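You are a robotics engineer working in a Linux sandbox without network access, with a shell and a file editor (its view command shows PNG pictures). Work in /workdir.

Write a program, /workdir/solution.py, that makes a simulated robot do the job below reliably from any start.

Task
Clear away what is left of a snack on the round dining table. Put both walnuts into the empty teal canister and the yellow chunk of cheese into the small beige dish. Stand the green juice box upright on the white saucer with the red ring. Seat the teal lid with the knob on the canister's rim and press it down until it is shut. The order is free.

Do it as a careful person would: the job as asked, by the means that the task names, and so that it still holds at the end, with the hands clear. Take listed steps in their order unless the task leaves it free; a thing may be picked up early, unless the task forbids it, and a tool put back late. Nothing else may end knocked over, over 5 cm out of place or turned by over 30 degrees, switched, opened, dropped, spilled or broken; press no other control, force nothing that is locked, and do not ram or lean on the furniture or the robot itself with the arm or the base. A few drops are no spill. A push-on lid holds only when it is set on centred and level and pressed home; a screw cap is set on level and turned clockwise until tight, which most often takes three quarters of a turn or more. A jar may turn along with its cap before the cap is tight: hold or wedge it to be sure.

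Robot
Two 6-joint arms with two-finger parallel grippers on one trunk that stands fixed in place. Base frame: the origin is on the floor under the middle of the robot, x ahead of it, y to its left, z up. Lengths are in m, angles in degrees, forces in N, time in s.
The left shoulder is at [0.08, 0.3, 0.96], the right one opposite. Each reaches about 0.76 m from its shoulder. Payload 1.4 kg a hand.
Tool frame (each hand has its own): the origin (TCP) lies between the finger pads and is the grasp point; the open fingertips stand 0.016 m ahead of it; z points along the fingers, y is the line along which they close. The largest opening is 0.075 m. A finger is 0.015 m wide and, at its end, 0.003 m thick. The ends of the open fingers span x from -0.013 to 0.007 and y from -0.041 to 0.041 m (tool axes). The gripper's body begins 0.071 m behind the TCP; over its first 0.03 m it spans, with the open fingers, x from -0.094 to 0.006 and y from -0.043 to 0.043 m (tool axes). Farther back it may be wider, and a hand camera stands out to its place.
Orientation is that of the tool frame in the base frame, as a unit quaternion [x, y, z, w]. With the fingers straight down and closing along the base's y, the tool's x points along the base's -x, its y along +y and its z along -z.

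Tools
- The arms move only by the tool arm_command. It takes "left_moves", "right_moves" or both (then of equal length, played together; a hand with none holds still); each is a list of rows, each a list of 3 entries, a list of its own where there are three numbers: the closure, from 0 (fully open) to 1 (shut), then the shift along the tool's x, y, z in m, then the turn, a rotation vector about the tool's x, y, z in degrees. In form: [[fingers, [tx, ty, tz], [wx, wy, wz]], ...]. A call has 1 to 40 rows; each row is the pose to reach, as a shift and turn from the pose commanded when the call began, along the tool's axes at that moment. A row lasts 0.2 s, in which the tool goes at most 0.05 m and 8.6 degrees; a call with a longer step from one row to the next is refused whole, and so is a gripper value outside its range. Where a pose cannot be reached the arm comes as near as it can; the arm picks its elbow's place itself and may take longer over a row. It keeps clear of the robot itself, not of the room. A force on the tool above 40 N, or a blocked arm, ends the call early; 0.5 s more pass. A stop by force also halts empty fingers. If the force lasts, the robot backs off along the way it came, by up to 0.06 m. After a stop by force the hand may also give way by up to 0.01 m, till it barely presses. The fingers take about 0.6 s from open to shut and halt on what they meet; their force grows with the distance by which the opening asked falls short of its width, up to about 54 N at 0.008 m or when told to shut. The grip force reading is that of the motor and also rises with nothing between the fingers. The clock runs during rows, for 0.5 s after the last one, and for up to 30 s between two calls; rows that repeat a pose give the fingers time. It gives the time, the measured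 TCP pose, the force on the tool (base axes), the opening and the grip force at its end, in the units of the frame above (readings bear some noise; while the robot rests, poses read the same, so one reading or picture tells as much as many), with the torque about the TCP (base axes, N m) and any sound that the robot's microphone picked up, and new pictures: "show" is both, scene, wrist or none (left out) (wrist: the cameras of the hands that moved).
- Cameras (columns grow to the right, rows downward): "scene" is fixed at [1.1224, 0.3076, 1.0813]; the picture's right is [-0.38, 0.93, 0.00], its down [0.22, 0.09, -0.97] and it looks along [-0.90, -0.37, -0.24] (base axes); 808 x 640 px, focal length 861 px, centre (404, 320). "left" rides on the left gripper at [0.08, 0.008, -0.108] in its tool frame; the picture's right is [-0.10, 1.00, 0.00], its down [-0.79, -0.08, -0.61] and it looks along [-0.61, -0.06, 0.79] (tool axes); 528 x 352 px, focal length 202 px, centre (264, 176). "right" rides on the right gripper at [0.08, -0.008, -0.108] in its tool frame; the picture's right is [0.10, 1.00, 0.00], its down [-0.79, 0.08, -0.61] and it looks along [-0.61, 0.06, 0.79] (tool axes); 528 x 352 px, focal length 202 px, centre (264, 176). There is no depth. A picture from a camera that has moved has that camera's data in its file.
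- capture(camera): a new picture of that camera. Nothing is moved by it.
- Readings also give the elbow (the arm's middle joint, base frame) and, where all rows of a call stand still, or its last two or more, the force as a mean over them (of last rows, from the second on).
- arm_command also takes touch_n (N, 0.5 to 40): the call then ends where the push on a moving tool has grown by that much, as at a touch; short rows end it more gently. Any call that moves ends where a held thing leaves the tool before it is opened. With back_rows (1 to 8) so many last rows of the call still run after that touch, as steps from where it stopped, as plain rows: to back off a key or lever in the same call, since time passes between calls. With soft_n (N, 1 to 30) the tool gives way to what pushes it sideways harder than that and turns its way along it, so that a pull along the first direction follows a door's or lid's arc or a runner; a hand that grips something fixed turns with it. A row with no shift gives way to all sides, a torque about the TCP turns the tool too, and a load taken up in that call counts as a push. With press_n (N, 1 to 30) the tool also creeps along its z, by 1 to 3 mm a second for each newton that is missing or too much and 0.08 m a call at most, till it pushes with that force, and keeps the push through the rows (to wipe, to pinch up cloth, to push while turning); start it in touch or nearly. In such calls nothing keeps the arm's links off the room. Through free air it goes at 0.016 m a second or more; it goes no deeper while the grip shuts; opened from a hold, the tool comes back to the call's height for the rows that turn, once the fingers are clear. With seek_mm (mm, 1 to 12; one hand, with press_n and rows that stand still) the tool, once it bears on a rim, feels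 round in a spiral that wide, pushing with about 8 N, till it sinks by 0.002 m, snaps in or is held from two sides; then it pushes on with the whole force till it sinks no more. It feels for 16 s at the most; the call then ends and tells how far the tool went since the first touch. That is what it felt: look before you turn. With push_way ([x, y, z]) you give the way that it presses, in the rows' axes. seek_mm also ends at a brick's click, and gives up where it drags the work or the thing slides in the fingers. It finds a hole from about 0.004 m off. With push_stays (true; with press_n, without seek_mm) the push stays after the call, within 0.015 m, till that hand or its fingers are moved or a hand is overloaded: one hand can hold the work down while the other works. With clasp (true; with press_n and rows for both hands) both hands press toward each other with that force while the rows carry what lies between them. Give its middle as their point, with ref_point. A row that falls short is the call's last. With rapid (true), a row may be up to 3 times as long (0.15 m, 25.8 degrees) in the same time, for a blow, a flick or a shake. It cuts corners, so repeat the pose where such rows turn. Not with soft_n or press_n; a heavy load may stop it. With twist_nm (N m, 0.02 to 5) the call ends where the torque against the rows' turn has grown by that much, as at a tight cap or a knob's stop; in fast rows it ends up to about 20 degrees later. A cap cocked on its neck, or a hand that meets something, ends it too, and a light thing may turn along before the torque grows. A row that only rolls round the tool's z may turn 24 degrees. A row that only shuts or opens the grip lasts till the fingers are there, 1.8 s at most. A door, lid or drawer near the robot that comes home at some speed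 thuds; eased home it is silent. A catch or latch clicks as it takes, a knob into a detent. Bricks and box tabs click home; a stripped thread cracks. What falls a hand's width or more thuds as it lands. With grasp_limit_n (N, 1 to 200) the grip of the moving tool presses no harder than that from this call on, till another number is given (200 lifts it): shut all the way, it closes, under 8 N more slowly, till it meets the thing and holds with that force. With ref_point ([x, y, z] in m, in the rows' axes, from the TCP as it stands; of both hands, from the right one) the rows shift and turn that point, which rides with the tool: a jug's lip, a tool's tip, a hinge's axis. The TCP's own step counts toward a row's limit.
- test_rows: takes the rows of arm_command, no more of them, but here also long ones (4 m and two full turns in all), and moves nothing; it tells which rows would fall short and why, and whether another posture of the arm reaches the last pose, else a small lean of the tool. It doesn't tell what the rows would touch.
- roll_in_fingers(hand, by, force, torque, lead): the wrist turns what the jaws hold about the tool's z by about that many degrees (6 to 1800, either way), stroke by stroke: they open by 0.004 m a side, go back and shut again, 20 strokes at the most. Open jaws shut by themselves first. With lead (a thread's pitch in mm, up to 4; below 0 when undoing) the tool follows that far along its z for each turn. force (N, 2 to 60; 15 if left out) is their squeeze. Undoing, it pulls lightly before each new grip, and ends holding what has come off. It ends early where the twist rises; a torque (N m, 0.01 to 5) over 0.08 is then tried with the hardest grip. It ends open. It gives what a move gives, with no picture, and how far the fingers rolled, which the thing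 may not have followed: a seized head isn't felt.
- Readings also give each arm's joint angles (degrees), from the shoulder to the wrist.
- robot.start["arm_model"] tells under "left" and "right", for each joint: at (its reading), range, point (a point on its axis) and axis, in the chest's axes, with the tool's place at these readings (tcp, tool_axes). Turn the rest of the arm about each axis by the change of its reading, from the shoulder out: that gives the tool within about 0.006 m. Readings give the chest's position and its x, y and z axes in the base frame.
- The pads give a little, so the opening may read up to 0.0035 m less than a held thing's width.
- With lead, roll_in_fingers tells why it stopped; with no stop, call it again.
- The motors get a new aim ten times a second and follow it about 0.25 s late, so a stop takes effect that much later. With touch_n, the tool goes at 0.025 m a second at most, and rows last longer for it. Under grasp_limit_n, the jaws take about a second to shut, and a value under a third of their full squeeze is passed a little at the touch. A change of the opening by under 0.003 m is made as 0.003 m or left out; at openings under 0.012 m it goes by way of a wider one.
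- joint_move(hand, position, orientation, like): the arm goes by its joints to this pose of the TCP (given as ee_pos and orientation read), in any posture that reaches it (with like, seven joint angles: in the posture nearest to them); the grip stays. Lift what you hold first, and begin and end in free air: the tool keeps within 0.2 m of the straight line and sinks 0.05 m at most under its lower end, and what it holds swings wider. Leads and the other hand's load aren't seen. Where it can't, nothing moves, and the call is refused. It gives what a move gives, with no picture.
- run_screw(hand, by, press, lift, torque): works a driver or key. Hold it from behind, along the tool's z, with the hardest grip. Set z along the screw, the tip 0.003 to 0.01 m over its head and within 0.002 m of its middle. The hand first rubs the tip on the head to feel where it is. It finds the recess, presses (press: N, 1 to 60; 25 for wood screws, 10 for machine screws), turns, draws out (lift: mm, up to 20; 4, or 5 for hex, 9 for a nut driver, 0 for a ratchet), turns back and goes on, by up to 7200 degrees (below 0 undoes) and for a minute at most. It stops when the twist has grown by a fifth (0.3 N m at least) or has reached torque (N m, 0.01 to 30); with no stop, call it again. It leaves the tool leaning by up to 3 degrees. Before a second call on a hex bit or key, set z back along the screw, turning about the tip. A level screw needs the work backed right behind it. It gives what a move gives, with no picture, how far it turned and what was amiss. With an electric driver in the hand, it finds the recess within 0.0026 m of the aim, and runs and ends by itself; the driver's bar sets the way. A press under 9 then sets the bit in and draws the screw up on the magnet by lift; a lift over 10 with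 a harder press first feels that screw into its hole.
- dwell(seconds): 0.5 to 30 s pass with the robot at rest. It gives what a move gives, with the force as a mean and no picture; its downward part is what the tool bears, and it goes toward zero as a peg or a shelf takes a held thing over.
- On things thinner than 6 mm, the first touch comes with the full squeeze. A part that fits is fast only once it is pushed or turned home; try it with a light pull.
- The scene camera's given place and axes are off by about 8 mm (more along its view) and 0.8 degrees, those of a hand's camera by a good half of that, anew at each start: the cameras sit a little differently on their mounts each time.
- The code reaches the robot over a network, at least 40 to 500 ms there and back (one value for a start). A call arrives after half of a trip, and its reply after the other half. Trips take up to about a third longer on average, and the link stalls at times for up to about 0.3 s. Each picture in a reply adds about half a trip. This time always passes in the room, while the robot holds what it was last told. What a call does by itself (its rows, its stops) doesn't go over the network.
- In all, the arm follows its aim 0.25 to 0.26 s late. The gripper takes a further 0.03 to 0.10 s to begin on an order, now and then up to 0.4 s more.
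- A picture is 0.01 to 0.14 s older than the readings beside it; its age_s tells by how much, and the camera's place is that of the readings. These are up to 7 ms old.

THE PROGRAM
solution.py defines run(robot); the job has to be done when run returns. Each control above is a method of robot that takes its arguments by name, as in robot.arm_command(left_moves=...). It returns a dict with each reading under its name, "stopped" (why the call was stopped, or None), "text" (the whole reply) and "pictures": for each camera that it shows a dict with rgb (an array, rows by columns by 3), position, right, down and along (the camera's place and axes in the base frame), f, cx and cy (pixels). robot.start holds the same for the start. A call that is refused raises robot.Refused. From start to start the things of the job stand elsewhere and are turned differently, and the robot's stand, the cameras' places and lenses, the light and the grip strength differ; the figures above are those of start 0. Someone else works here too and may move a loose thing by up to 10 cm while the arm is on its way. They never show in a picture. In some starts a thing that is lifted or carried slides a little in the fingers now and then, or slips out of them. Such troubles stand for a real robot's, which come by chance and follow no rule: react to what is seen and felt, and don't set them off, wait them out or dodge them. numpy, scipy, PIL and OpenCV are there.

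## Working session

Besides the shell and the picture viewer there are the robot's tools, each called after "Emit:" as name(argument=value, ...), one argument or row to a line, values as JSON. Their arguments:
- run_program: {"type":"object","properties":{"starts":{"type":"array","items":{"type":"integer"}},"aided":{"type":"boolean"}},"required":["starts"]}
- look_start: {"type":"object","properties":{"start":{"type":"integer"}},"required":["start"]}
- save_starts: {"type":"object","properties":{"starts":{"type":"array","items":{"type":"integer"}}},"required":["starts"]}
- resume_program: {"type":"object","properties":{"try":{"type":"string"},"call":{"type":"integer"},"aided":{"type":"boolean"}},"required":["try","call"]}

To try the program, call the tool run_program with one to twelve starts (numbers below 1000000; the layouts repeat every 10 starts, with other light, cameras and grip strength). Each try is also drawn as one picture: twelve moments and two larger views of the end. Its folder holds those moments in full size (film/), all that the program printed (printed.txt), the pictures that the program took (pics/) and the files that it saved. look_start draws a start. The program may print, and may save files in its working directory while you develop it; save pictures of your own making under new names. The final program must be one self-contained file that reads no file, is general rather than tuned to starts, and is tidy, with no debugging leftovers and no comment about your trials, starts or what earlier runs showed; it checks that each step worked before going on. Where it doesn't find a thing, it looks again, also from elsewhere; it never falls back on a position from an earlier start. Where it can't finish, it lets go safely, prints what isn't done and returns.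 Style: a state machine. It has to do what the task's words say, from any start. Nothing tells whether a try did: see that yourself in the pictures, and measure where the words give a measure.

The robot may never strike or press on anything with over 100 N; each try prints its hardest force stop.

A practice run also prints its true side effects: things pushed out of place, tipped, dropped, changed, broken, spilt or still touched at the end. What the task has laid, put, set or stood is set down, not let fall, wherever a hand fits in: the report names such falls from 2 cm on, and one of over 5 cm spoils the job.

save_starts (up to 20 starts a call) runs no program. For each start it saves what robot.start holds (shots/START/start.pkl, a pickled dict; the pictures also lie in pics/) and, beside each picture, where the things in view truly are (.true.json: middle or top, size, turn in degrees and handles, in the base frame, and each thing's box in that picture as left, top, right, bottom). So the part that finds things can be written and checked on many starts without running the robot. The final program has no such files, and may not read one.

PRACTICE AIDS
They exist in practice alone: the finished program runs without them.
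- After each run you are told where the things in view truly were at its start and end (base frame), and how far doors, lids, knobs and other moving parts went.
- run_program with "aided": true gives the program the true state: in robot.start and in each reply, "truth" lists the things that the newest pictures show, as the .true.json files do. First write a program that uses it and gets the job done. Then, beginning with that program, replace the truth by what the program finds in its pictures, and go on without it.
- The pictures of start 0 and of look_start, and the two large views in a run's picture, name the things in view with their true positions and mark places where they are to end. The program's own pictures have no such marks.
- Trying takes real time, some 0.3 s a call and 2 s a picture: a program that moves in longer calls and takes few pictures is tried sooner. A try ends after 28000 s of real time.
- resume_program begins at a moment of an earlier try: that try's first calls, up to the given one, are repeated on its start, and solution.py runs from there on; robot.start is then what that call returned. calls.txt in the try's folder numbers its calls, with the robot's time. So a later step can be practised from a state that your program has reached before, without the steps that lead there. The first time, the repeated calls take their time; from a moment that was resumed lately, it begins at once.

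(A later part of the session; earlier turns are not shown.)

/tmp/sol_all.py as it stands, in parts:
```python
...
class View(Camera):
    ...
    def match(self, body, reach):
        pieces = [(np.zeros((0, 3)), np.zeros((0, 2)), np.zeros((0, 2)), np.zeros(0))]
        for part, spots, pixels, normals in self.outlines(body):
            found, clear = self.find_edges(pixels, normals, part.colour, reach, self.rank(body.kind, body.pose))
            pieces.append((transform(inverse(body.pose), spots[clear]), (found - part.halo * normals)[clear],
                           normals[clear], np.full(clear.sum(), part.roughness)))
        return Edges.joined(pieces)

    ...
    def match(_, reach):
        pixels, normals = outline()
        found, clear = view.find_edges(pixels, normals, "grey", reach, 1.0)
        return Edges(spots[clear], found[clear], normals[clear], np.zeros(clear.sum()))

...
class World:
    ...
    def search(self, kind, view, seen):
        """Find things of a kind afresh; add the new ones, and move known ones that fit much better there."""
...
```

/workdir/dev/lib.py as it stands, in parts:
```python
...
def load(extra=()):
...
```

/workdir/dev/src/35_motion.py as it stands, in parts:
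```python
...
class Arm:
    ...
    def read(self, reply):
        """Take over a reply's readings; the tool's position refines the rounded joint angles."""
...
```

Emit:
run_program(
  starts=[112,113,114,115,116,117,118,119,120,121,128,138],
)

```text
start 112: the program ran to its end; ended at 385 s after 190 calls; force stops 0; side effects: none; picture: runs/026_start112/film.png
truly, at the start (base frame, m): walnut middle [0.409, 0.106, 0.755], turned -151.0 degrees; canister middle [0.521, 0.045, 0.807], turned -39.0 degrees; walnut middle [0.528, -0.155, 0.754], turned -101.0 degrees; cheese chunk middle [0.554, -0.289, 0.76], turned 132.0 degrees; nut dish middle [0.422, -0.387, 0.755], turned 6.0 degrees; juice box middle [0.398, -0.209, 0.799], turned 35.0 degrees; saucer middle [0.424, -0.074, 0.749], turned -43.0 degrees; lid middle [0.398, -0.209, 0.856], turned 35.0 degrees; lid middle [0.628, 0.211, 0.762], turned -45.0 degrees; starched lace doily middle [0.723, -0.281, 0.741], turned -53.0 degrees; crystal paperweight middle [0.736, -0.271, 0.782], turned -52.0 degrees
truly, at the end (base frame, m): canister middle [0.521, 0.044, 0.807], turned -39.0 degrees; cheese chunk middle [0.422, -0.387, 0.77], turned 166.0 degrees; nut dish middle [0.422, -0.387, 0.755], turned 6.0 degrees; juice box middle [0.42, -0.076, 0.803], turned 45.0 degrees; saucer middle [0.424, -0.074, 0.749], turned -43.0 degrees

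start 113: the program ran to its end; ended at 358 s after 188 calls; force stops 0; side effects: none; picture: runs/026_start113/film.png
truly, at the start (base frame, m): walnut middle [0.353, 0.151, 0.755], turned -111.0 degrees; canister middle [0.459, 0.216, 0.807], turned -136.0 degrees; walnut middle [0.642, 0.027, 0.754], turned 70.0 degrees; cheese chunk middle [0.415, -0.351, 0.76], turned 77.0 degrees; nut dish middle [0.333, -0.146, 0.755], turned -136.0 degrees; juice box middle [0.426, -0.206, 0.799], turned -119.0 degrees; saucer middle [0.396, 0.042, 0.749], turned -45.0 degrees; lid middle [0.426, -0.206, 0.856], turned -119.0 degrees; lid middle [0.593, 0.317, 0.762], turned -45.0 degrees; starched lace doily middle [0.688, -0.175, 0.741], turned -53.0 degrees; crystal paperweight middle [0.701, -0.165, 0.782], turned -52.0 degrees
truly, at the end (base frame, m): canister middle [0.459, 0.216, 0.807], turned -136.0 degrees; cheese chunk middle [0.332, -0.146, 0.77], turned 28.0 degrees; nut dish middle [0.332, -0.146, 0.755], turned -136.0 degrees; juice box middle [0.393, 0.039, 0.803], turned -136.0 degrees; saucer middle [0.396, 0.042, 0.749], turned -45.0 degrees; lid middle [0.459, 0.216, 0.883], turned -44.0 degrees

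start 114: the program ran to its end; ended at 386 s after 223 calls; force stops 0; side effects: none; picture: runs/026_start114/film.png
truly, at the start (base frame, m): walnut middle [0.378, 0.105, 0.755], turned -43.0 degrees; canister middle [0.46, 0.171, 0.807], turned -50.0 degrees; walnut middle [0.576, -0.111, 0.754], turned -108.0 degrees; cheese chunk middle [0.524, -0.214, 0.76], turned -63.0 degrees; nut dish middle [0.359, -0.259, 0.755], turned 29.0 degrees; juice box middle [0.489, -0.146, 0.799], turned 145.0 degrees; saucer middle [0.402, -0.05, 0.749], turned 146.0 degrees; lid middle [0.489, -0.146, 0.856], turned 145.0 degrees; lid middle [0.593, 0.246, 0.762], turned -45.0 degrees; starched lace doily middle [0.688, -0.245, 0.741], turned -53.0 degrees; crystal paperweight middle [0.701, -0.235, 0.782], turned -52.0 degrees
truly, at the end (base frame, m): canister middle [0.459, 0.171, 0.807], turned -50.0 degrees; cheese chunk middle [0.359, -0.259, 0.77], turned 15.0 degrees; nut dish middle [0.359, -0.259, 0.755], turned 29.0 degrees; juice box middle [0.396, -0.053, 0.803], turned -149.0 degrees; saucer middle [0.402, -0.05, 0.749], turned 146.0 degrees; lid middle [0.459, 0.171, 0.883], turned -45.0 degrees

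start 115: the program ran to its end; ended at 335 s after 213 calls; force stops 0; side effects: none; picture: runs/026_start115/film.png
truly, at the start (base frame, m): walnut middle [0.454, 0.225, 0.755], turned 0.0 degrees; canister middle [0.519, 0.116, 0.807], turned -131.0 degrees; walnut middle [0.558, -0.078, 0.754], turned -7.0 degrees; cheese chunk middle [0.393, -0.245, 0.76], turned 130.0 degrees; nut dish middle [0.405, -0.387, 0.755], turned -129.0 degrees; juice box middle [0.488, -0.246, 0.799], turned -27.0 degrees; saucer middle [0.414, -0.051, 0.749], turned 123.0 degrees; lid middle [0.488, -0.246, 0.856], turned -27.0 degrees; lid middle [0.593, 0.246, 0.762], turned -45.0 degrees; starched lace doily middle [0.688, -0.245, 0.741], turned -53.0 degrees; crystal paperweight middle [0.701, -0.235, 0.782], turned -52.0 degrees
truly, at the end (base frame, m): canister middle [0.519, 0.116, 0.807], turned -131.0 degrees; cheese chunk middle [0.405, -0.387, 0.77], turned 165.0 degrees; nut dish middle [0.405, -0.387, 0.755], turned -129.0 degrees; juice box middle [0.411, -0.053, 0.803], turned 31.0 degrees; saucer middle [0.414, -0.051, 0.749], turned 123.0 degrees
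GRASP: stopped in row 5 (left hand): the held thing left the tool; the commanded pose is n

start 116: the program ran to its end; ended at 386 s after 190 calls; force stops 0; side effects: none; picture: runs/026_start116/film.png
truly, at the start (base frame, m): walnut middle [0.332, 0.154, 0.755], turned -128.0 degrees; canister middle [0.403, 0.216, 0.807], turned 137.0 degrees; walnut middle [0.542, -0.086, 0.754], turned 161.0 degrees; cheese chunk middle [0.39, -0.296, 0.76], turned 49.0 degrees; nut dish middle [0.438, -0.198, 0.755], turned 145.0 degrees; juice box middle [0.317, -0.109, 0.799], turned 149.0 degrees; saucer middle [0.363, 0.022, 0.749], turned -134.0 degrees; lid middle [0.317, -0.109, 0.856], turned 149.0 degrees; lid middle [0.557, 0.281, 0.762], turned -45.0 degrees; starched lace doily middle [0.652, -0.21, 0.741], turned -53.0 degrees; crystal paperweight middle [0.665, -0.2, 0.782], turned -52.0 degrees; round dining table middle [0.729, -0.088, 0.37], turned -35.0 degrees
truly, at the end (base frame, m): canister middle [0.403, 0.216, 0.807], turned 137.0 degrees; cheese chunk middle [0.438, -0.198, 0.77], turned 15.0 degrees; nut dish middle [0.438, -0.198, 0.755], turned 145.0 degrees; juice box middle [0.359, 0.027, 0.803], turned 135.0 degrees; saucer middle [0.363, 0.022, 0.749], turned -134.0 degrees; lid middle [0.403, 0.216, 0.883], turned -30.0 degrees

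start 117: the program ran to its end; ended at 404 s after 216 calls; force stops 0; side effects: none; picture: runs/026_start117/film.png
truly, at the start (base frame, m): walnut middle [0.397, 0.103, 0.755], turned 112.0 degrees; canister middle [0.478, 0.181, 0.807], turned -52.0 degrees; walnut middle [0.52, 0.02, 0.754], turned 55.0 degrees; cheese chunk middle [0.491, -0.413, 0.76], turned -143.0 degrees; nut dish middle [0.353, -0.248, 0.755], turned -178.0 degrees; juice box middle [0.455, -0.298, 0.799], turned -79.0 degrees; saucer middle [0.368, -0.036, 0.749], turned 59.0 degrees; lid middle [0.455, -0.298, 0.856], turned -79.0 degrees; lid middle [0.593, 0.246, 0.762], turned -45.0 degrees; starched lace doily middle [0.688, -0.245, 0.741], turned -53.0 degrees; crystal paperweight middle [0.701, -0.235, 0.782], turned -52.0 degrees
truly, at the end (base frame, m): canister middle [0.478, 0.181, 0.807], turned -52.0 degrees; cheese chunk middle [0.353, -0.248, 0.77], turned -166.0 degrees; nut dish middle [0.353, -0.248, 0.755], turned -178.0 degrees; juice box middle [0.363, -0.041, 0.803], turned -47.0 degrees; saucer middle [0.368, -0.036, 0.749], turned 59.0 degrees; lid middle [0.478, 0.181, 0.883], turned -15.0 degrees
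CARRY: stopped in row 6 (left hand): the held thing left the tool; the commanded pose is n

start 118: the program ran to its end; ended at 314 s after 191 calls; force stops 0; side effects: none; picture: runs/026_start118/film.png
truly, at the start (base frame, m): walnut middle [0.329, 0.047, 0.755], turned 36.0 degrees; canister middle [0.466, 0.162, 0.807], turned -149.0 degrees; walnut middle [0.598, 0.062, 0.754], turned 138.0 degrees; cheese chunk middle [0.391, -0.333, 0.76], turned 148.0 degrees; nut dish middle [0.327, -0.204, 0.755], turned 158.0 degrees; juice box middle [0.464, -0.221, 0.799], turned -6.0 degrees; saucer middle [0.409, -0.064, 0.749], turned -23.0 degrees; lid middle [0.464, -0.221, 0.856], turned -6.0 degrees; lid middle [0.593, 0.246, 0.762], turned -45.0 degrees; starched lace doily middle [0.688, -0.245, 0.741], turned -53.0 degrees; crystal paperweight middle [0.701, -0.235, 0.782], turned -52.0 degrees
truly, at the end (base frame, m): canister middle [0.466, 0.162, 0.807], turned -149.0 degrees; cheese chunk middle [0.327, -0.204, 0.77], turned -165.0 degrees; nut dish middle [0.327, -0.204, 0.755], turned 158.0 degrees; juice box middle [0.406, -0.065, 0.803], turned 31.0 degrees; saucer middle [0.409, -0.064, 0.749], turned -23.0 degrees; lid middle [0.466, 0.162, 0.883], turned -45.0 degrees

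start 119: the program ran to its end; ended at 344 s after 195 calls; force stops 0; side effects: none; picture: runs/026_start119/film.png
truly, at the start (base frame, m): walnut middle [0.407, 0.067, 0.755], turned -178.0 degrees; canister middle [0.532, 0.042, 0.807], turned 137.0 degrees; walnut middle [0.569, -0.1, 0.754], turned 60.0 degrees; cheese chunk middle [0.554, -0.274, 0.76], turned 96.0 degrees; nut dish middle [0.403, -0.345, 0.755], turned -147.0 degrees; juice box middle [0.462, -0.216, 0.799], turned -90.0 degrees; saucer middle [0.431, -0.064, 0.749], turned -45.0 degrees; lid middle [0.462, -0.216, 0.856], turned -90.0 degrees; lid middle [0.628, 0.211, 0.762], turned -45.0 degrees; starched lace doily middle [0.723, -0.281, 0.741], turned -53.0 degrees; crystal paperweight middle [0.736, -0.271, 0.782], turned -52.0 degrees
truly, at the end (base frame, m): canister middle [0.532, 0.042, 0.807], turned 137.0 degrees; cheese chunk middle [0.402, -0.345, 0.77], turned 165.0 degrees; nut dish middle [0.403, -0.345, 0.755], turned -147.0 degrees; juice box middle [0.427, -0.065, 0.803], turned -149.0 degrees; saucer middle [0.431, -0.064, 0.749], turned -45.0 degrees

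start 120: the program ran to its end; ended at 411 s after 212 calls; force stops 0; side effects: none; picture: runs/026_start120/film.png
truly, at the start (base frame, m): walnut middle [0.424, 0.069, 0.755], turned 145.0 degrees; canister middle [0.477, 0.161, 0.807], turned 44.0 degrees; walnut middle [0.631, -0.086, 0.754], turned -94.0 degrees; cheese chunk middle [0.496, -0.252, 0.76], turned -5.0 degrees; nut dish middle [0.426, -0.303, 0.755], turned -101.0 degrees; juice box middle [0.389, -0.199, 0.799], turned 165.0 degrees; saucer middle [0.367, -0.039, 0.749], turned 59.0 degrees; lid middle [0.389, -0.199, 0.856], turned 165.0 degrees; lid middle [0.593, 0.246, 0.762], turned -45.0 degrees; starched lace doily middle [0.688, -0.245, 0.741], turned -53.0 degrees; crystal paperweight middle [0.701, -0.235, 0.782], turned -52.0 degrees
truly, at the end (base frame, m): canister middle [0.477, 0.161, 0.807], turned 44.0 degrees; cheese chunk middle [0.425, -0.304, 0.77], turned 0.0 degrees; nut dish middle [0.426, -0.303, 0.755], turned -101.0 degrees; juice box middle [0.366, -0.04, 0.803], turned -134.0 degrees; saucer middle [0.367, -0.039, 0.749], turned 59.0 degrees; lid middle [0.477, 0.161, 0.883], turned -30.0 degrees

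start 121: the program ran to its end; ended at 462 s after 270 calls; force stops 0; side effects: none; picture: runs/026_start121/film.png
truly, at the start (base frame, m): walnut middle [0.377, 0.122, 0.755], turned 51.0 degrees; canister middle [0.57, 0.154, 0.807], turned 51.0 degrees; walnut middle [0.598, 0.028, 0.754], turned -54.0 degrees; cheese chunk middle [0.469, -0.381, 0.76], turned -115.0 degrees; nut dish middle [0.416, -0.302, 0.755], turned -92.0 degrees; juice box middle [0.411, -0.149, 0.799], turned -50.0 degrees; saucer middle [0.475, -0.02, 0.749], turned 115.0 degrees; lid middle [0.411, -0.149, 0.856], turned -50.0 degrees; lid middle [0.628, 0.281, 0.762], turned -45.0 degrees; starched lace doily middle [0.723, -0.21, 0.741], turned -53.0 degrees; crystal paperweight middle [0.736, -0.2, 0.782], turned -52.0 degrees
truly, at the end (base frame, m): canister middle [0.57, 0.154, 0.807], turned 51.0 degrees; cheese chunk middle [0.417, -0.302, 0.77], turned -90.0 degrees; nut dish middle [0.416, -0.302, 0.755], turned -92.0 degrees; juice box middle [0.471, -0.018, 0.803], turned -32.0 degrees; saucer middle [0.475, -0.02, 0.749], turned 115.0 degrees
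CARRY: stopped in row 9 (left hand): the held thing left the tool; the commanded pose is n | CARRY: stopped in row 5 (left hand): the held thing left the tool; the commanded pose is n | GRASP: stopped in row 5 (left hand): the held thing left the tool; the commanded pose is n

start 128: the program ran to its end; ended at 341 s after 190 calls; force stops 0; side effects: none; picture: runs/026_start128/film.png
truly, at the start (base frame, m): walnut middle [0.329, 0.047, 0.755], turned 36.0 degrees; canister middle [0.466, 0.162, 0.807], turned -149.0 degrees; walnut middle [0.598, 0.062, 0.754], turned 138.0 degrees; cheese chunk middle [0.391, -0.333, 0.76], turned 148.0 degrees; nut dish middle [0.327, -0.204, 0.755], turned 158.0 degrees; juice box middle [0.464, -0.221, 0.799], turned -6.0 degrees; saucer middle [0.409, -0.064, 0.749], turned -23.0 degrees; lid middle [0.464, -0.221, 0.856], turned -6.0 degrees; lid middle [0.593, 0.246, 0.762], turned -45.0 degrees; starched lace doily middle [0.688, -0.245, 0.741], turned -53.0 degrees; crystal paperweight middle [0.701, -0.235, 0.782], turned -52.0 degrees
truly, at the end (base frame, m): canister middle [0.466, 0.162, 0.807], turned -149.0 degrees; cheese chunk middle [0.327, -0.204, 0.77], turned -165.0 degrees; nut dish middle [0.327, -0.204, 0.755], turned 157.0 degrees; juice box middle [0.403, -0.067, 0.803], turned 33.0 degrees; saucer middle [0.409, -0.064, 0.749], turned -23.0 degrees; lid middle [0.466, 0.162, 0.883], turned -45.0 degrees

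start 138: the program ran to its end; ended at 363 s after 191 calls; force stops 0; side effects: none; picture: runs/026_start138/film.png
truly, at the start (base frame, m): walnut middle [0.329, 0.047, 0.755], turned 36.0 degrees; canister middle [0.466, 0.162, 0.807], turned -149.0 degrees; walnut middle [0.598, 0.062, 0.754], turned 138.0 degrees; cheese chunk middle [0.391, -0.333, 0.76], turned 148.0 degrees; nut dish middle [0.327, -0.204, 0.755], turned 158.0 degrees; juice box middle [0.464, -0.221, 0.799], turned -6.0 degrees; saucer middle [0.409, -0.064, 0.749], turned -23.0 degrees; lid middle [0.464, -0.221, 0.856], turned -6.0 degrees; lid middle [0.593, 0.246, 0.762], turned -45.0 degrees; starched lace doily middle [0.688, -0.245, 0.741], turned -53.0 degrees; crystal paperweight middle [0.701, -0.235, 0.782], turned -52.0 degrees
truly, at the end (base frame, m): canister middle [0.466, 0.162, 0.807], turned -149.0 degrees; cheese chunk middle [0.327, -0.204, 0.77], turned -166.0 degrees; nut dish middle [0.327, -0.204, 0.755], turned 158.0 degrees; juice box middle [0.404, -0.066, 0.803], turned 32.0 degrees; saucer middle [0.409, -0.064, 0.749], turned -23.0 degrees; lid middle [0.466, 0.162, 0.883], turned -44.0 degrees
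```

```bash
cd /workdir; cat dev/flow.sh; for s in 115 117 121; do echo "--- $s"; grep -v '^      follow' runs/026_start$s/dbg.txt | grep -n -E '^==|stopped|text|CARRY|GRASP|held' | tail -60 | cut -c1-170; done; ls runs/026_start121 | head -20; ls runs/026_start121/film
```

```text
#!/bin/sh
# flow.sh RUN...: one-line state flow of runs
for r in "$@"; do echo "$r"; grep -v "follow\|held \|   o0\|   o1\|pressed\|   text\|   stopped" $r/dbg.txt | tail -n +3 | tr '\n' ' ' | sed -E 's/== //g; s/ +/ /g; s/approach \(call ([0-9]+)\) grasp \(call [0-9]+\) carry \(call [0-9]+\) set_down \(call [0-9]+\)/AGCS@\1/g; s/ \(call ([0-9]+)\)/@\1/g; s/choose@[0-9]+ ([a-z ]+) \[/\1[/g; s/check@[0-9]+/ck/g; s/ is not where it was/ gone/g; s/ cost ([0-9.]+) [0-9.]+s/ c\1/g; s/; the commanded pose is now the measured one//g; s/ yaw / y/g; s/ tilt / t/g' | cut -c1-${W:-1500}; echo; done
--- 115
1:== calibrate (call 0)
3:== choose (call 47)
5:== approach (call 47)
7:== grasp (call 51)
9:   held fit d [-4.9 -1.7  3.3] [-0.1  1.4  0.2] lean 1.7 z 29.7 gap 29.1 walnut@0.557,-0.087,169° []
11:== carry (call 59)
12:   held same d [0. 0. 0.] [0. 0. 0.] lean 16.0 z 152.4 gap 29.1 walnut@0.512,0.110,171° []
14:== set_down (call 62)
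15:   held same d [0. 0. 0.] [0. 0. 0.] lean 16.0 z 143.0 gap 29.1 walnut@0.512,0.112,171° []
17:== check (call 69)
19:== choose (call 71)
21:== approach (call 71)
23:== grasp (call 76)
25:   held fit d [-1.   0.3 -1. ] [ 0.1 -0.1  0.1] lean 0.3 z 26.9 gap 35.9 juice box@0.477,-0.252,153° []
27:== carry (call 86)
28:   held fit d [-0.4 -0.4  0.6] [0.5 0.1 0.6] lean 0.2 z 49.5 gap 35.9 juice box@0.403,-0.055,-151° []
30:== set_down (call 89)
31:   held fit d [0.1 0.1 0.3] [-0.   0.2  0.1] lean 0.3 z 41.8 gap 35.9 juice box@0.403,-0.052,-150° []
33:== check (call 96)
35:== choose (call 98)
37:== approach (call 98)
39:== grasp (call 102)
41:   held same d [0. 0. 0.] [0. 0. 0.] lean 0.2 z 29.1 gap 30.1 cheese@0.384,-0.252,130° []
43:== carry (call 110)
44:   held same d [0. 0. 0.] [0. 0. 0.] lean 0.3 z 53.1 gap 30.1 cheese@0.394,-0.395,165° []
46:== set_down (call 113)
47:   held same d [0. 0. 0.] [0. 0. 0.] lean 0.1 z 43.3 gap 30.1 cheese@0.393,-0.394,165° []
49:== check (call 120)
51:== choose (call 122)
53:== approach (call 122)
55:== grasp (call 127)
57:   held same d [0. 0. 0.] [0. 0. 0.] lean 0.2 z 28.1 gap 31.8 walnut@0.443,0.222,-2° []
59:== carry (call 135)
60:   held fit d [ 2.2 -0.4 -1.5] [ 0.  -0.7 -0.5] lean 7.8 z 157.5 gap 29.9 walnut@0.515,0.108,-44° []
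62:== set_down (call 138)
63:   held same d [0. 0. 0.] [0. 0. 0.] lean 7.6 z 147.6 gap 29.9 walnut@0.514,0.109,-44° []
65:== check (call 146)
67:== choose (call 148)
69:== approach (call 148)
71:== grasp (call 152)
73:   stopped 158 stopped in row 5 (left hand): the held thing left the tool; the commanded pose is now the measured one
74:   text 158 ['stopped in row 5 (left hand): the held thing left the tool; the commanded pose is now the measured one']
75:GRASP: stopped in row 5 (left hand): the held thing left the tool; the commanded pose is now the measured one
76:== recover (call 158)
78:== choose (call 163)
80:== approach (call 163)
82:== grasp (call 168)
84:   held fit d [ 1.  -0.5 -0.8] [ 0.3 -0.3 -0.1] lean 0.3 z 24.0 gap 20.1 lid@0.579,0.241 []
86:== carry (call 176)
87:   held same d [0. 0. 0.] [0. 0. 0.] lean 0.7 z 152.9 gap 20.1 lid@0.508,0.112 []
89:== set_down (call 179)
90:   held same d [0. 0. 0.] [0. 0. 0.] lean 0.1 z 147.5 gap 20.1 lid@0.508,0.111 []
92:   held same d [0. 0. 0.] [0. 0. 0.] lean 0.2 z 147.3 gap 20.1 lid@0.508,0.111 []
94:== press (call 190)
95:   text 191 ['heard: snap']
96:== check (call 197)
98:== choose (call 199)
99:== verify (call 199)
103:== choose (call 212)
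104:== finish (call 212)
--- 117
9:   held fit d [ 0.6 -0.4  1.9] [0.1 0.6 0.1] lean 1.1 z 26.5 gap 45.1 juice box@0.473,-0.300,-79° []
11:== carry (call 61)
12:   held fit d [-0.3  0.5  1.6] [-0.4  0.4 -0.2] lean 1.0 z 47.9 gap 45.1 juice box@0.385,-0.041,-45° []
14:== set_down (call 64)
15:   held fit d [0.1 0.2 0.6] [-0.2  0.4 -0.2] lean 0.9 z 38.7 gap 45.1 juice box@0.382,-0.039,-45° []
17:== check (call 73)
19:== choose (call 75)
21:== approach (call 75)
23:== grasp (call 79)
25:   held fit d [ 1.   0.3 -0.4] [-0.4 -0.2 -0.3] lean 1.0 z 26.2 gap 30.1 cheese@0.510,-0.417,-142° []
27:== carry (call 87)
28:   held same d [0. 0. 0.] [0. 0. 0.] lean 0.3 z 52.9 gap 30.1 cheese@0.370,-0.253,-165° []
30:== set_down (call 90)
31:   held same d [0. 0. 0.] [0. 0. 0.] lean 0.2 z 44.3 gap 30.1 cheese@0.371,-0.252,-165° []
33:== check (call 97)
35:== choose (call 99)
37:== approach (call 99)
39:== grasp (call 104)
41:   held fit d [0.8 0.5 0.7] [ 0.4  0.  -0.4] lean 0.4 z 24.9 gap 36.4 walnut@0.541,0.016,-123° []
43:== carry (call 112)
44:   held same d [0. 0. 0.] [0. 0. 0.] lean 0.6 z 157.7 gap 36.4 walnut@0.500,0.179,-106° []
46:== set_down (call 115)
47:   held same d [0. 0. 0.] [0. 0. 0.] lean 0.8 z 146.2 gap 36.4 walnut@0.498,0.180,-107° []
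49:   text 122 ['heard: thud']
50:== check (call 123)
52:== choose (call 125)
54:== approach (call 125)
56:== grasp (call 129)
58:   held same d [0. 0. 0.] [0. 0. 0.] lean 0.3 z 26.9 gap 29.4 walnut@0.415,0.102,113° []
60:== carry (call 137)
61:   held same d [0. 0. 0.] [0. 0. 0.] lean 25.3 z 160.8 gap 29.4 walnut@0.508,0.176,180° []
63:== set_down (call 141)
64:   held same d [0. 0. 0.] [0. 0. 0.] lean 24.7 z 151.2 gap 29.4 walnut@0.509,0.178,179° []
66:   text 146 ['heard: thud']
67:== check (call 147)
69:== choose (call 149)
71:== approach (call 149)
73:== grasp (call 153)
75:   held fit d [-1.1  0.  -0.8] [-0.  -0.7 -0.2] lean 0.8 z 24.4 gap 19.9 lid@0.607,0.245 []
77:== carry (call 161)
78:   stopped 162 stopped in row 6 (left hand): the held thing left the tool; the commanded pose is now the measured one
79:   text 162 ['stopped in row 6 (left hand): the held thing left the tool; the commanded pose is now the measured one']
80:CARRY: stopped in row 6 (left hand): the held thing left the tool; the commanded pose is now the measured one
81:== recover (call 162)
84:== choose (call 171)
86:== approach (call 171)
88:== grasp (call 175)
90:   held fit d [-1.5  0.   0.8] [-0.1 -0.9 -0.5] lean 0.7 z 25.3 gap 19.9 lid@0.604,0.244 []
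92:== carry (call 184)
93:   held same d [0. 0. 0.] [0. 0. 0.] lean 0.5 z 154.8 gap 19.9 lid@0.495,0.179 []
95:== set_down (call 187)
96:   held same d [0. 0. 0.] [0. 0. 0.] lean 0.0 z 150.3 gap 19.9 lid@0.494,0.180 []
98:   held same d [0. 0. 0.] [0. 0. 0.] lean 0.1 z 148.4 gap 19.9 lid@0.494,0.178 []
100:== press (call 193)
101:   text 195 ['heard: snap']
102:== check (call 200)
104:== choose (call 202)
105:== verify (call 202)
109:== choose (call 215)
110:== finish (call 215)
--- 121
48:   held same d [0. 0. 0.] [0. 0. 0.] lean 0.5 z 44.5 gap 33.2 cheese@0.414,-0.303,90° []
50:== check (call 119)
52:== choose (call 121)
54:== approach (call 121)
56:== grasp (call 125)
58:   held same d [0. 0. 0.] [0. 0. 0.] lean 0.1 z 26.2 gap 32.7 walnut@0.597,0.027,-84° []
60:== carry (call 133)
61:== set_down (call 134)
62:   held same d [0. 0. 0.] [0. 0. 0.] lean 0.3 z 13.8 gap 32.7 walnut@0.449,0.099,-135° []
64:== check (call 143)
66:== choose (call 145)
68:== approach (call 145)
70:== grasp (call 150)
72:   held fit d [-2.  -0.3  0.5] [-0.   0.1 -0. ] lean 2.9 z 25.7 gap 31.3 walnut@0.450,0.103,-124° []
74:== carry (call 157)
75:   held same d [0. 0. 0.] [0. 0. 0.] lean 2.6 z 157.2 gap 31.3 walnut@0.584,0.147,-178° []
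77:== set_down (call 160)
78:   held same d [0. 0. 0.] [0. 0. 0.] lean 2.6 z 149.2 gap 31.3 walnut@0.584,0.149,-178° []
80:== check (call 166)
82:== choose (call 168)
84:== approach (call 168)
86:== grasp (call 172)
88:   held same d [0. 0. 0.] [0. 0. 0.] lean 0.6 z 26.7 gap 20.0 lid@0.627,0.279 []
90:== carry (call 180)
91:   stopped 181 stopped in row 9 (left hand): the held thing left the tool; the commanded pose is now the measured one
92:   text 181 ['heard: thud', 'stopped in row 9 (left hand): the held thing left the tool; the commanded pose is now the measured one']
93:CARRY: stopped in row 9 (left hand): the held thing left the tool; the commanded pose is now the measured one
94:== recover (call 181)
96:== choose (call 186)
98:== approach (call 186)
100:== grasp (call 190)
102:   held same d [0. 0. 0.] [0. 0. 0.] lean 0.2 z 24.0 gap 20.0 lid@0.601,0.281 []
104:== carry (call 198)
105:   stopped 199 stopped in row 5 (left hand): the held thing left the tool; the commanded pose is now the measured one
106:   text 199 ['stopped in row 5 (left hand): the held thing left the tool; the commanded pose is now the measured one']
107:CARRY: stopped in row 5 (left hand): the held thing left the tool; the commanded pose is now the measured one
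108:== recover (call 199)
110:== choose (call 204)
112:== approach (call 204)
114:== grasp (call 209)
116:   stopped 214 stopped in row 5 (left hand): the held thing left the tool; the commanded pose is now the measured one
117:   text 214 ['stopped in row 5 (left hand): the held thing left the tool; the commanded pose is now the measured one']
118:GRASP: stopped in row 5 (left hand): the held thing left the tool; the commanded pose is now the measured one
119:== recover (call 214)
121:== choose (call 219)
123:== approach (call 219)
125:== grasp (call 224)
127:   held fit d [ 1.5 -0.1 -0.3] [ 0.  -0.1 -0.5] lean 0.3 z 24.4 gap 20.0 lid@0.597,0.278 []
129:== carry (call 232)
130:   held same d [0. 0. 0.] [0. 0. 0.] lean 0.4 z 155.8 gap 20.0 lid@0.570,0.150 []
132:== set_down (call 235)
133:   held same d [0. 0. 0.] [0. 0. 0.] lean 0.2 z 151.0 gap 20.0 lid@0.570,0.150 []
135:   held same d [0. 0. 0.] [0. 0. 0.] lean 0.2 z 144.1 gap 20.0 lid@0.569,0.150 []
137:== press (call 247)
138:   text 249 ['heard: snap']
139:== check (call 254)
141:== choose (call 256)
142:== verify (call 256)
146:== choose (call 269)
147:== finish (call 269)
calls.txt
dbg.txt
film
film.png
log.pkl
o000.jpg
o001.jpg
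o002.jpg
o003.jpg
o004.jpg
o005.jpg
o006.jpg
o007.jpg
o008.jpg
o009.jpg
o010.jpg
o011.jpg
o012.jpg
o013.jpg
o014.jpg
00_0s.png
01_22s.png
02_38s.png
03_87s.png
04_105s.png
05_138s.png
06_171s.png
07_221s.png
08_265s.png
09_331s.png
10_391s.png
11_462s.png
```

View /workdir/runs/026_start121/film.png

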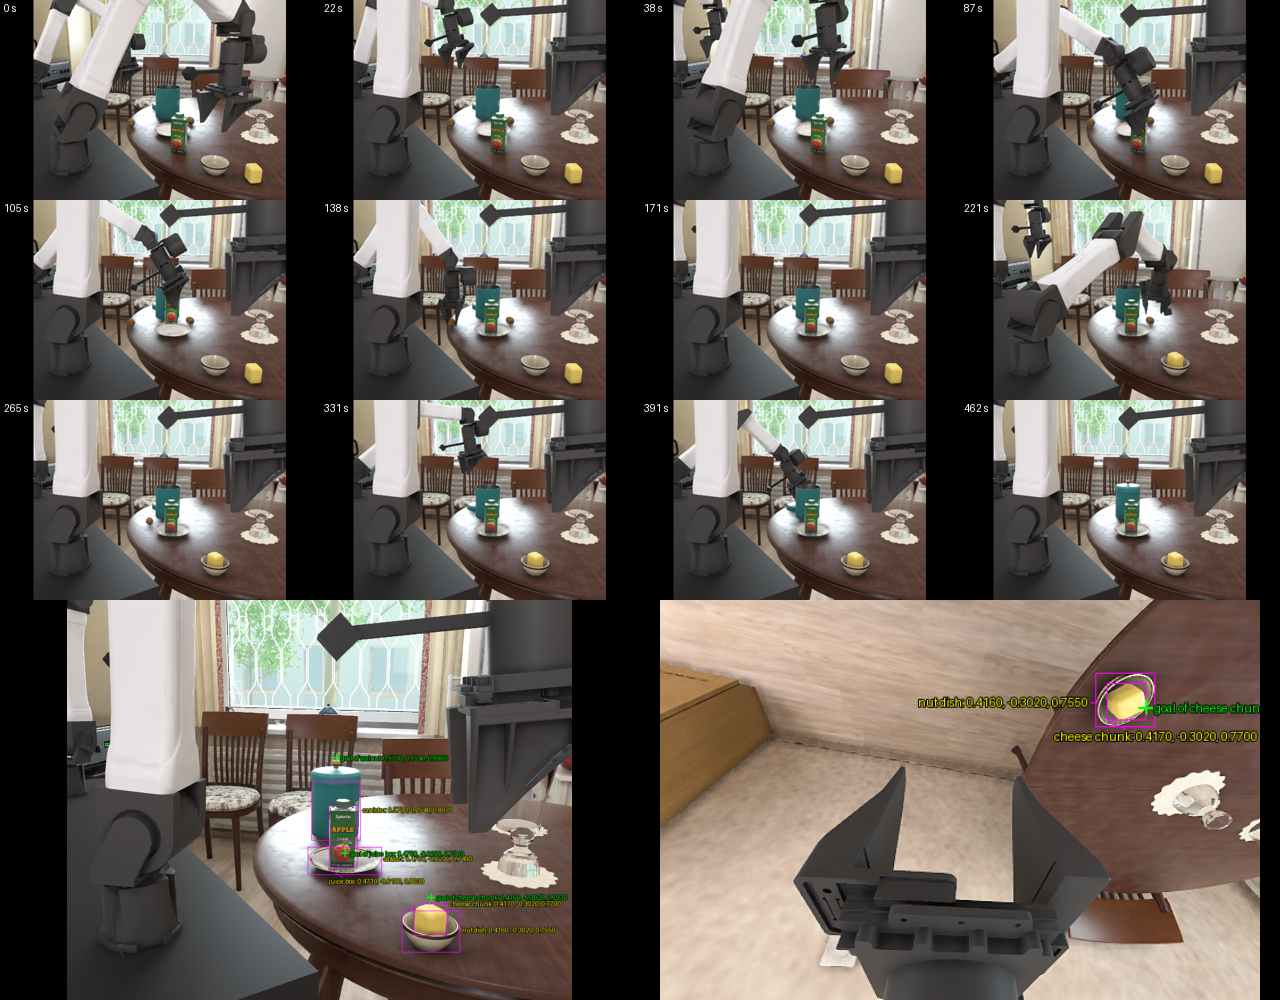

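```bash
cd /workdir; cat > /tmp/lid.py <<'E'
import glob,re,pickle,numpy as np
for d in sorted(glob.glob('runs/01[1256]_*')+glob.glob('runs/026_*')):
    try: L=open(d+'/dbg.txt').read().split('\n')
    except: continue
    out=[]
    for i,l in enumerate(L):
        m=re.match(r'   lid \[(.*)\] (\w+) yaw (\S+) tilt (\S+)',l)
        if m:
            j=i+1; txt=[]
            while j<len(L) and not L[j].startswith(('== choose','== press')): txt.append(L[j]); j+=1
            t='\n'.join(txt)
            h=re.search(r'held (\w+) d \[(.*?)\] .* z (\S+) gap (\S+)',t)
            s=re.search(r'(GRASP|CARRY|SET_DOWN): stopped in row (\d+)',t)
            out.append(f"y{m[3]} t{m[4]} "+(f"z{h[3]} g{h[4]}" if h else '')+(f" SLIP {s[1][0]}{s[2]}" if s else ''))
    j=sum('has slid' in l for l in L)
    print(d[5:],' | '.join(out), 'JUICE-SLID' if j else '')
E
python /tmp/lid.py
```

```text
011_start22 y-15 t25 z25.1 g20.4 
011_start24 y-30 t18 z25.7 g20.5 
011_start25 y-0 t18 z23.0 g19.9 
011_start27 y-45 t32  SLIP G5 | y-45 t32 z25.0 g19.9 SLIP C4 | y-45 t32 z24.6 g19.9 
011_start29 y-15 t25 z23.1 g20.5 
011_start36 y-30 t18 z26.6 g20.4 
012_start22 y-15 t25 z24.6 g20.4 
012_start27 y-45 t32 z25.5 g19.9 
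012_start29 y-15 t25 z26.4 g20.5 
012_start33 y-15 t18 z25.0 g20.3 
015_start50 y-15 t18 z25.0 g20.3 JUICE-SLID
015_start51 y-15 t32 z24.2 g20.4 
015_start52 y-15 t25  SLIP G5 | y-15 t25 z22.1 g19.8 
015_start53 y-15 t18 z24.0 g20.5 
015_start54 y-30 t18 z25.9 g20.6 
015_start55 y-0 t18 z27.1 g20.4 
015_start56 y-30 t18 z25.4 g20.4 
015_start57 y-45 t32 z24.2 g20.6 
015_start58 y-15 t25 z23.6 g20.4 
015_start59 y-15 t25 z26.5 g20.3 
016_start100 y-15 t18 z24.4 g20.4 
016_start101 y-15 t32 z25.3 g19.8 
016_start102 y-15 t25 z24.5 g20.3 
016_start103 y-15 t18 z24.2 g20.5 
016_start104 y-30 t18 z24.5 g20.5 
016_start105 y-0 t18 z24.3 g20.0 
016_start106 y-30 t18 z25.2 g20.3 
016_start107 y-45 t32 z25.0 g20.5 
016_start108 y-30 t25 z24.6 g20.5 
016_start109 y-15 t25 z24.6 g20.4 JUICE-SLID
016_start110 y-15 t18 z25.6 g20.5 
016_start111 y-15 t32 z25.7 g19.8 
026_start112 y-15 t32 z23.9 g19.9 
026_start113 y-15 t18 z26.5 g20.5 
026_start114 y-15 t18 z25.2 g20.3 
026_start115 y-0 t18  SLIP G5 | y-0 t18 z24.0 g20.1 
026_start116 y-30 t18 z25.6 g20.5 
026_start117 y-45 t32 z24.4 g19.9 SLIP C6 | y-45 t32 z25.3 g19.9 
026_start118 y-15 t25 z26.2 g20.1 
026_start119 y-15 t32 z23.4 g20.4 
026_start120 y-30 t25 z28.1 g20.5 
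026_start121 y-15 t32 z26.7 g20.0 SLIP C9 | y-15 t32 z24.0 g20.0 SLIP C5 | y-15 t32  SLIP G5 | y-15 t32 z24.4 g20.0 
026_start128 y-15 t25 z25.7 g20.4 
026_start138 y-15 t25 z26.9 g20.3 
```

```bash
cd /workdir; cat > /tmp/lid2.py <<'E'
import glob,re,pickle,numpy as np,cv2
tiles=[]
for d in ['runs/026_start121','runs/026_start117','runs/026_start115','runs/026_start119','runs/026_start113','runs/015_start52','runs/015_start57']:
    s,log=pickle.load(open(d+'/log.pkl','rb'))
    for i,(n,kw,r) in enumerate(log):
        if n=='arm_command' and kw.get('grasp_limit_n')==40:
            side='left' if 'left_moves' in kw else 'right'
            seq=[]
            for j in range(i,min(i+7,len(log))):
                q=log[j][2]
                if isinstance(q,dict) and f'{side}_finger_gap' in q: seq.append(f"{q[side+'_finger_gap']*1e3:.1f}/{q[side+'_grasp_force']:.0f}"+('!' if q.get('stopped') else ''))
            print(d[5:],i,seq)
            for j in range(i,min(i+5,len(log))):
                if log[j][0]=='capture':
                    im=cv2.imdecode(log[j][2]['pictures'][side]['rgb'],1)[...,::-1]
                    t=cv2.resize(np.ascontiguousarray(im[110:230,204:324]),None,fx=3,fy=3,interpolation=cv2.INTER_CUBIC)
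                    cv2.putText(t,f'{d[-8:]} {i}',(5,20),0,.6,(255,255,255),2); tiles.append(t); break
tiles+= [np.zeros_like(tiles[0])]*(-len(tiles)%4)
cv2.imwrite('/tmp/lidgrips.png',np.vstack([np.hstack(tiles[k:k+4]) for k in range(0,len(tiles),4)]))
E
python /tmp/lid2.py
```

```text
026_start121 176 ['20.0/37', '20.0/36', '20.0/37', '0.0/19!', '47.8/0', '47.8/0']
026_start121 194 ['20.0/39', '20.0/39', '20.0/39', '0.0/25!', '47.8/0', '47.8/0']
026_start121 212 ['20.0/39', '0.0/8!', '47.8/0', '47.8/0', '47.8/0', '47.8/0']
026_start121 228 ['20.0/38', '20.0/39', '20.0/38', '20.0/39', '20.0/39']
026_start117 157 ['19.9/36', '19.9/36', '19.9/36', '0.0/39!', '47.9/0', '47.9/0']
026_start117 180 ['19.9/36', '19.9/36', '19.9/36', '19.9/36', '19.9/36']
026_start115 156 ['20.2/34', '0.0/12!', '47.9/0', '47.9/0', '47.9/0', '47.9/0']
026_start115 172 ['20.1/34', '20.1/33', '20.1/34', '20.1/34', '20.1/34']
026_start119 153 ['20.4/37', '20.4/37', '20.4/37', '20.4/36', '20.4/36']
026_start113 151 ['20.3/38', '20.3/38', '20.5/38', '20.3/38', '20.3/37']
015_start52 148 ['20.5/40', '0.0/15!', '47.9/0', '47.9/0', '47.9/0', '47.9/0']
015_start52 164 ['19.8/37', '19.8/38', '19.8/37', '19.8/38', '19.8/38']
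015_start57 151 ['20.6/36', '20.6/35', '20.6/36', '20.6/36', '20.6/36']
```

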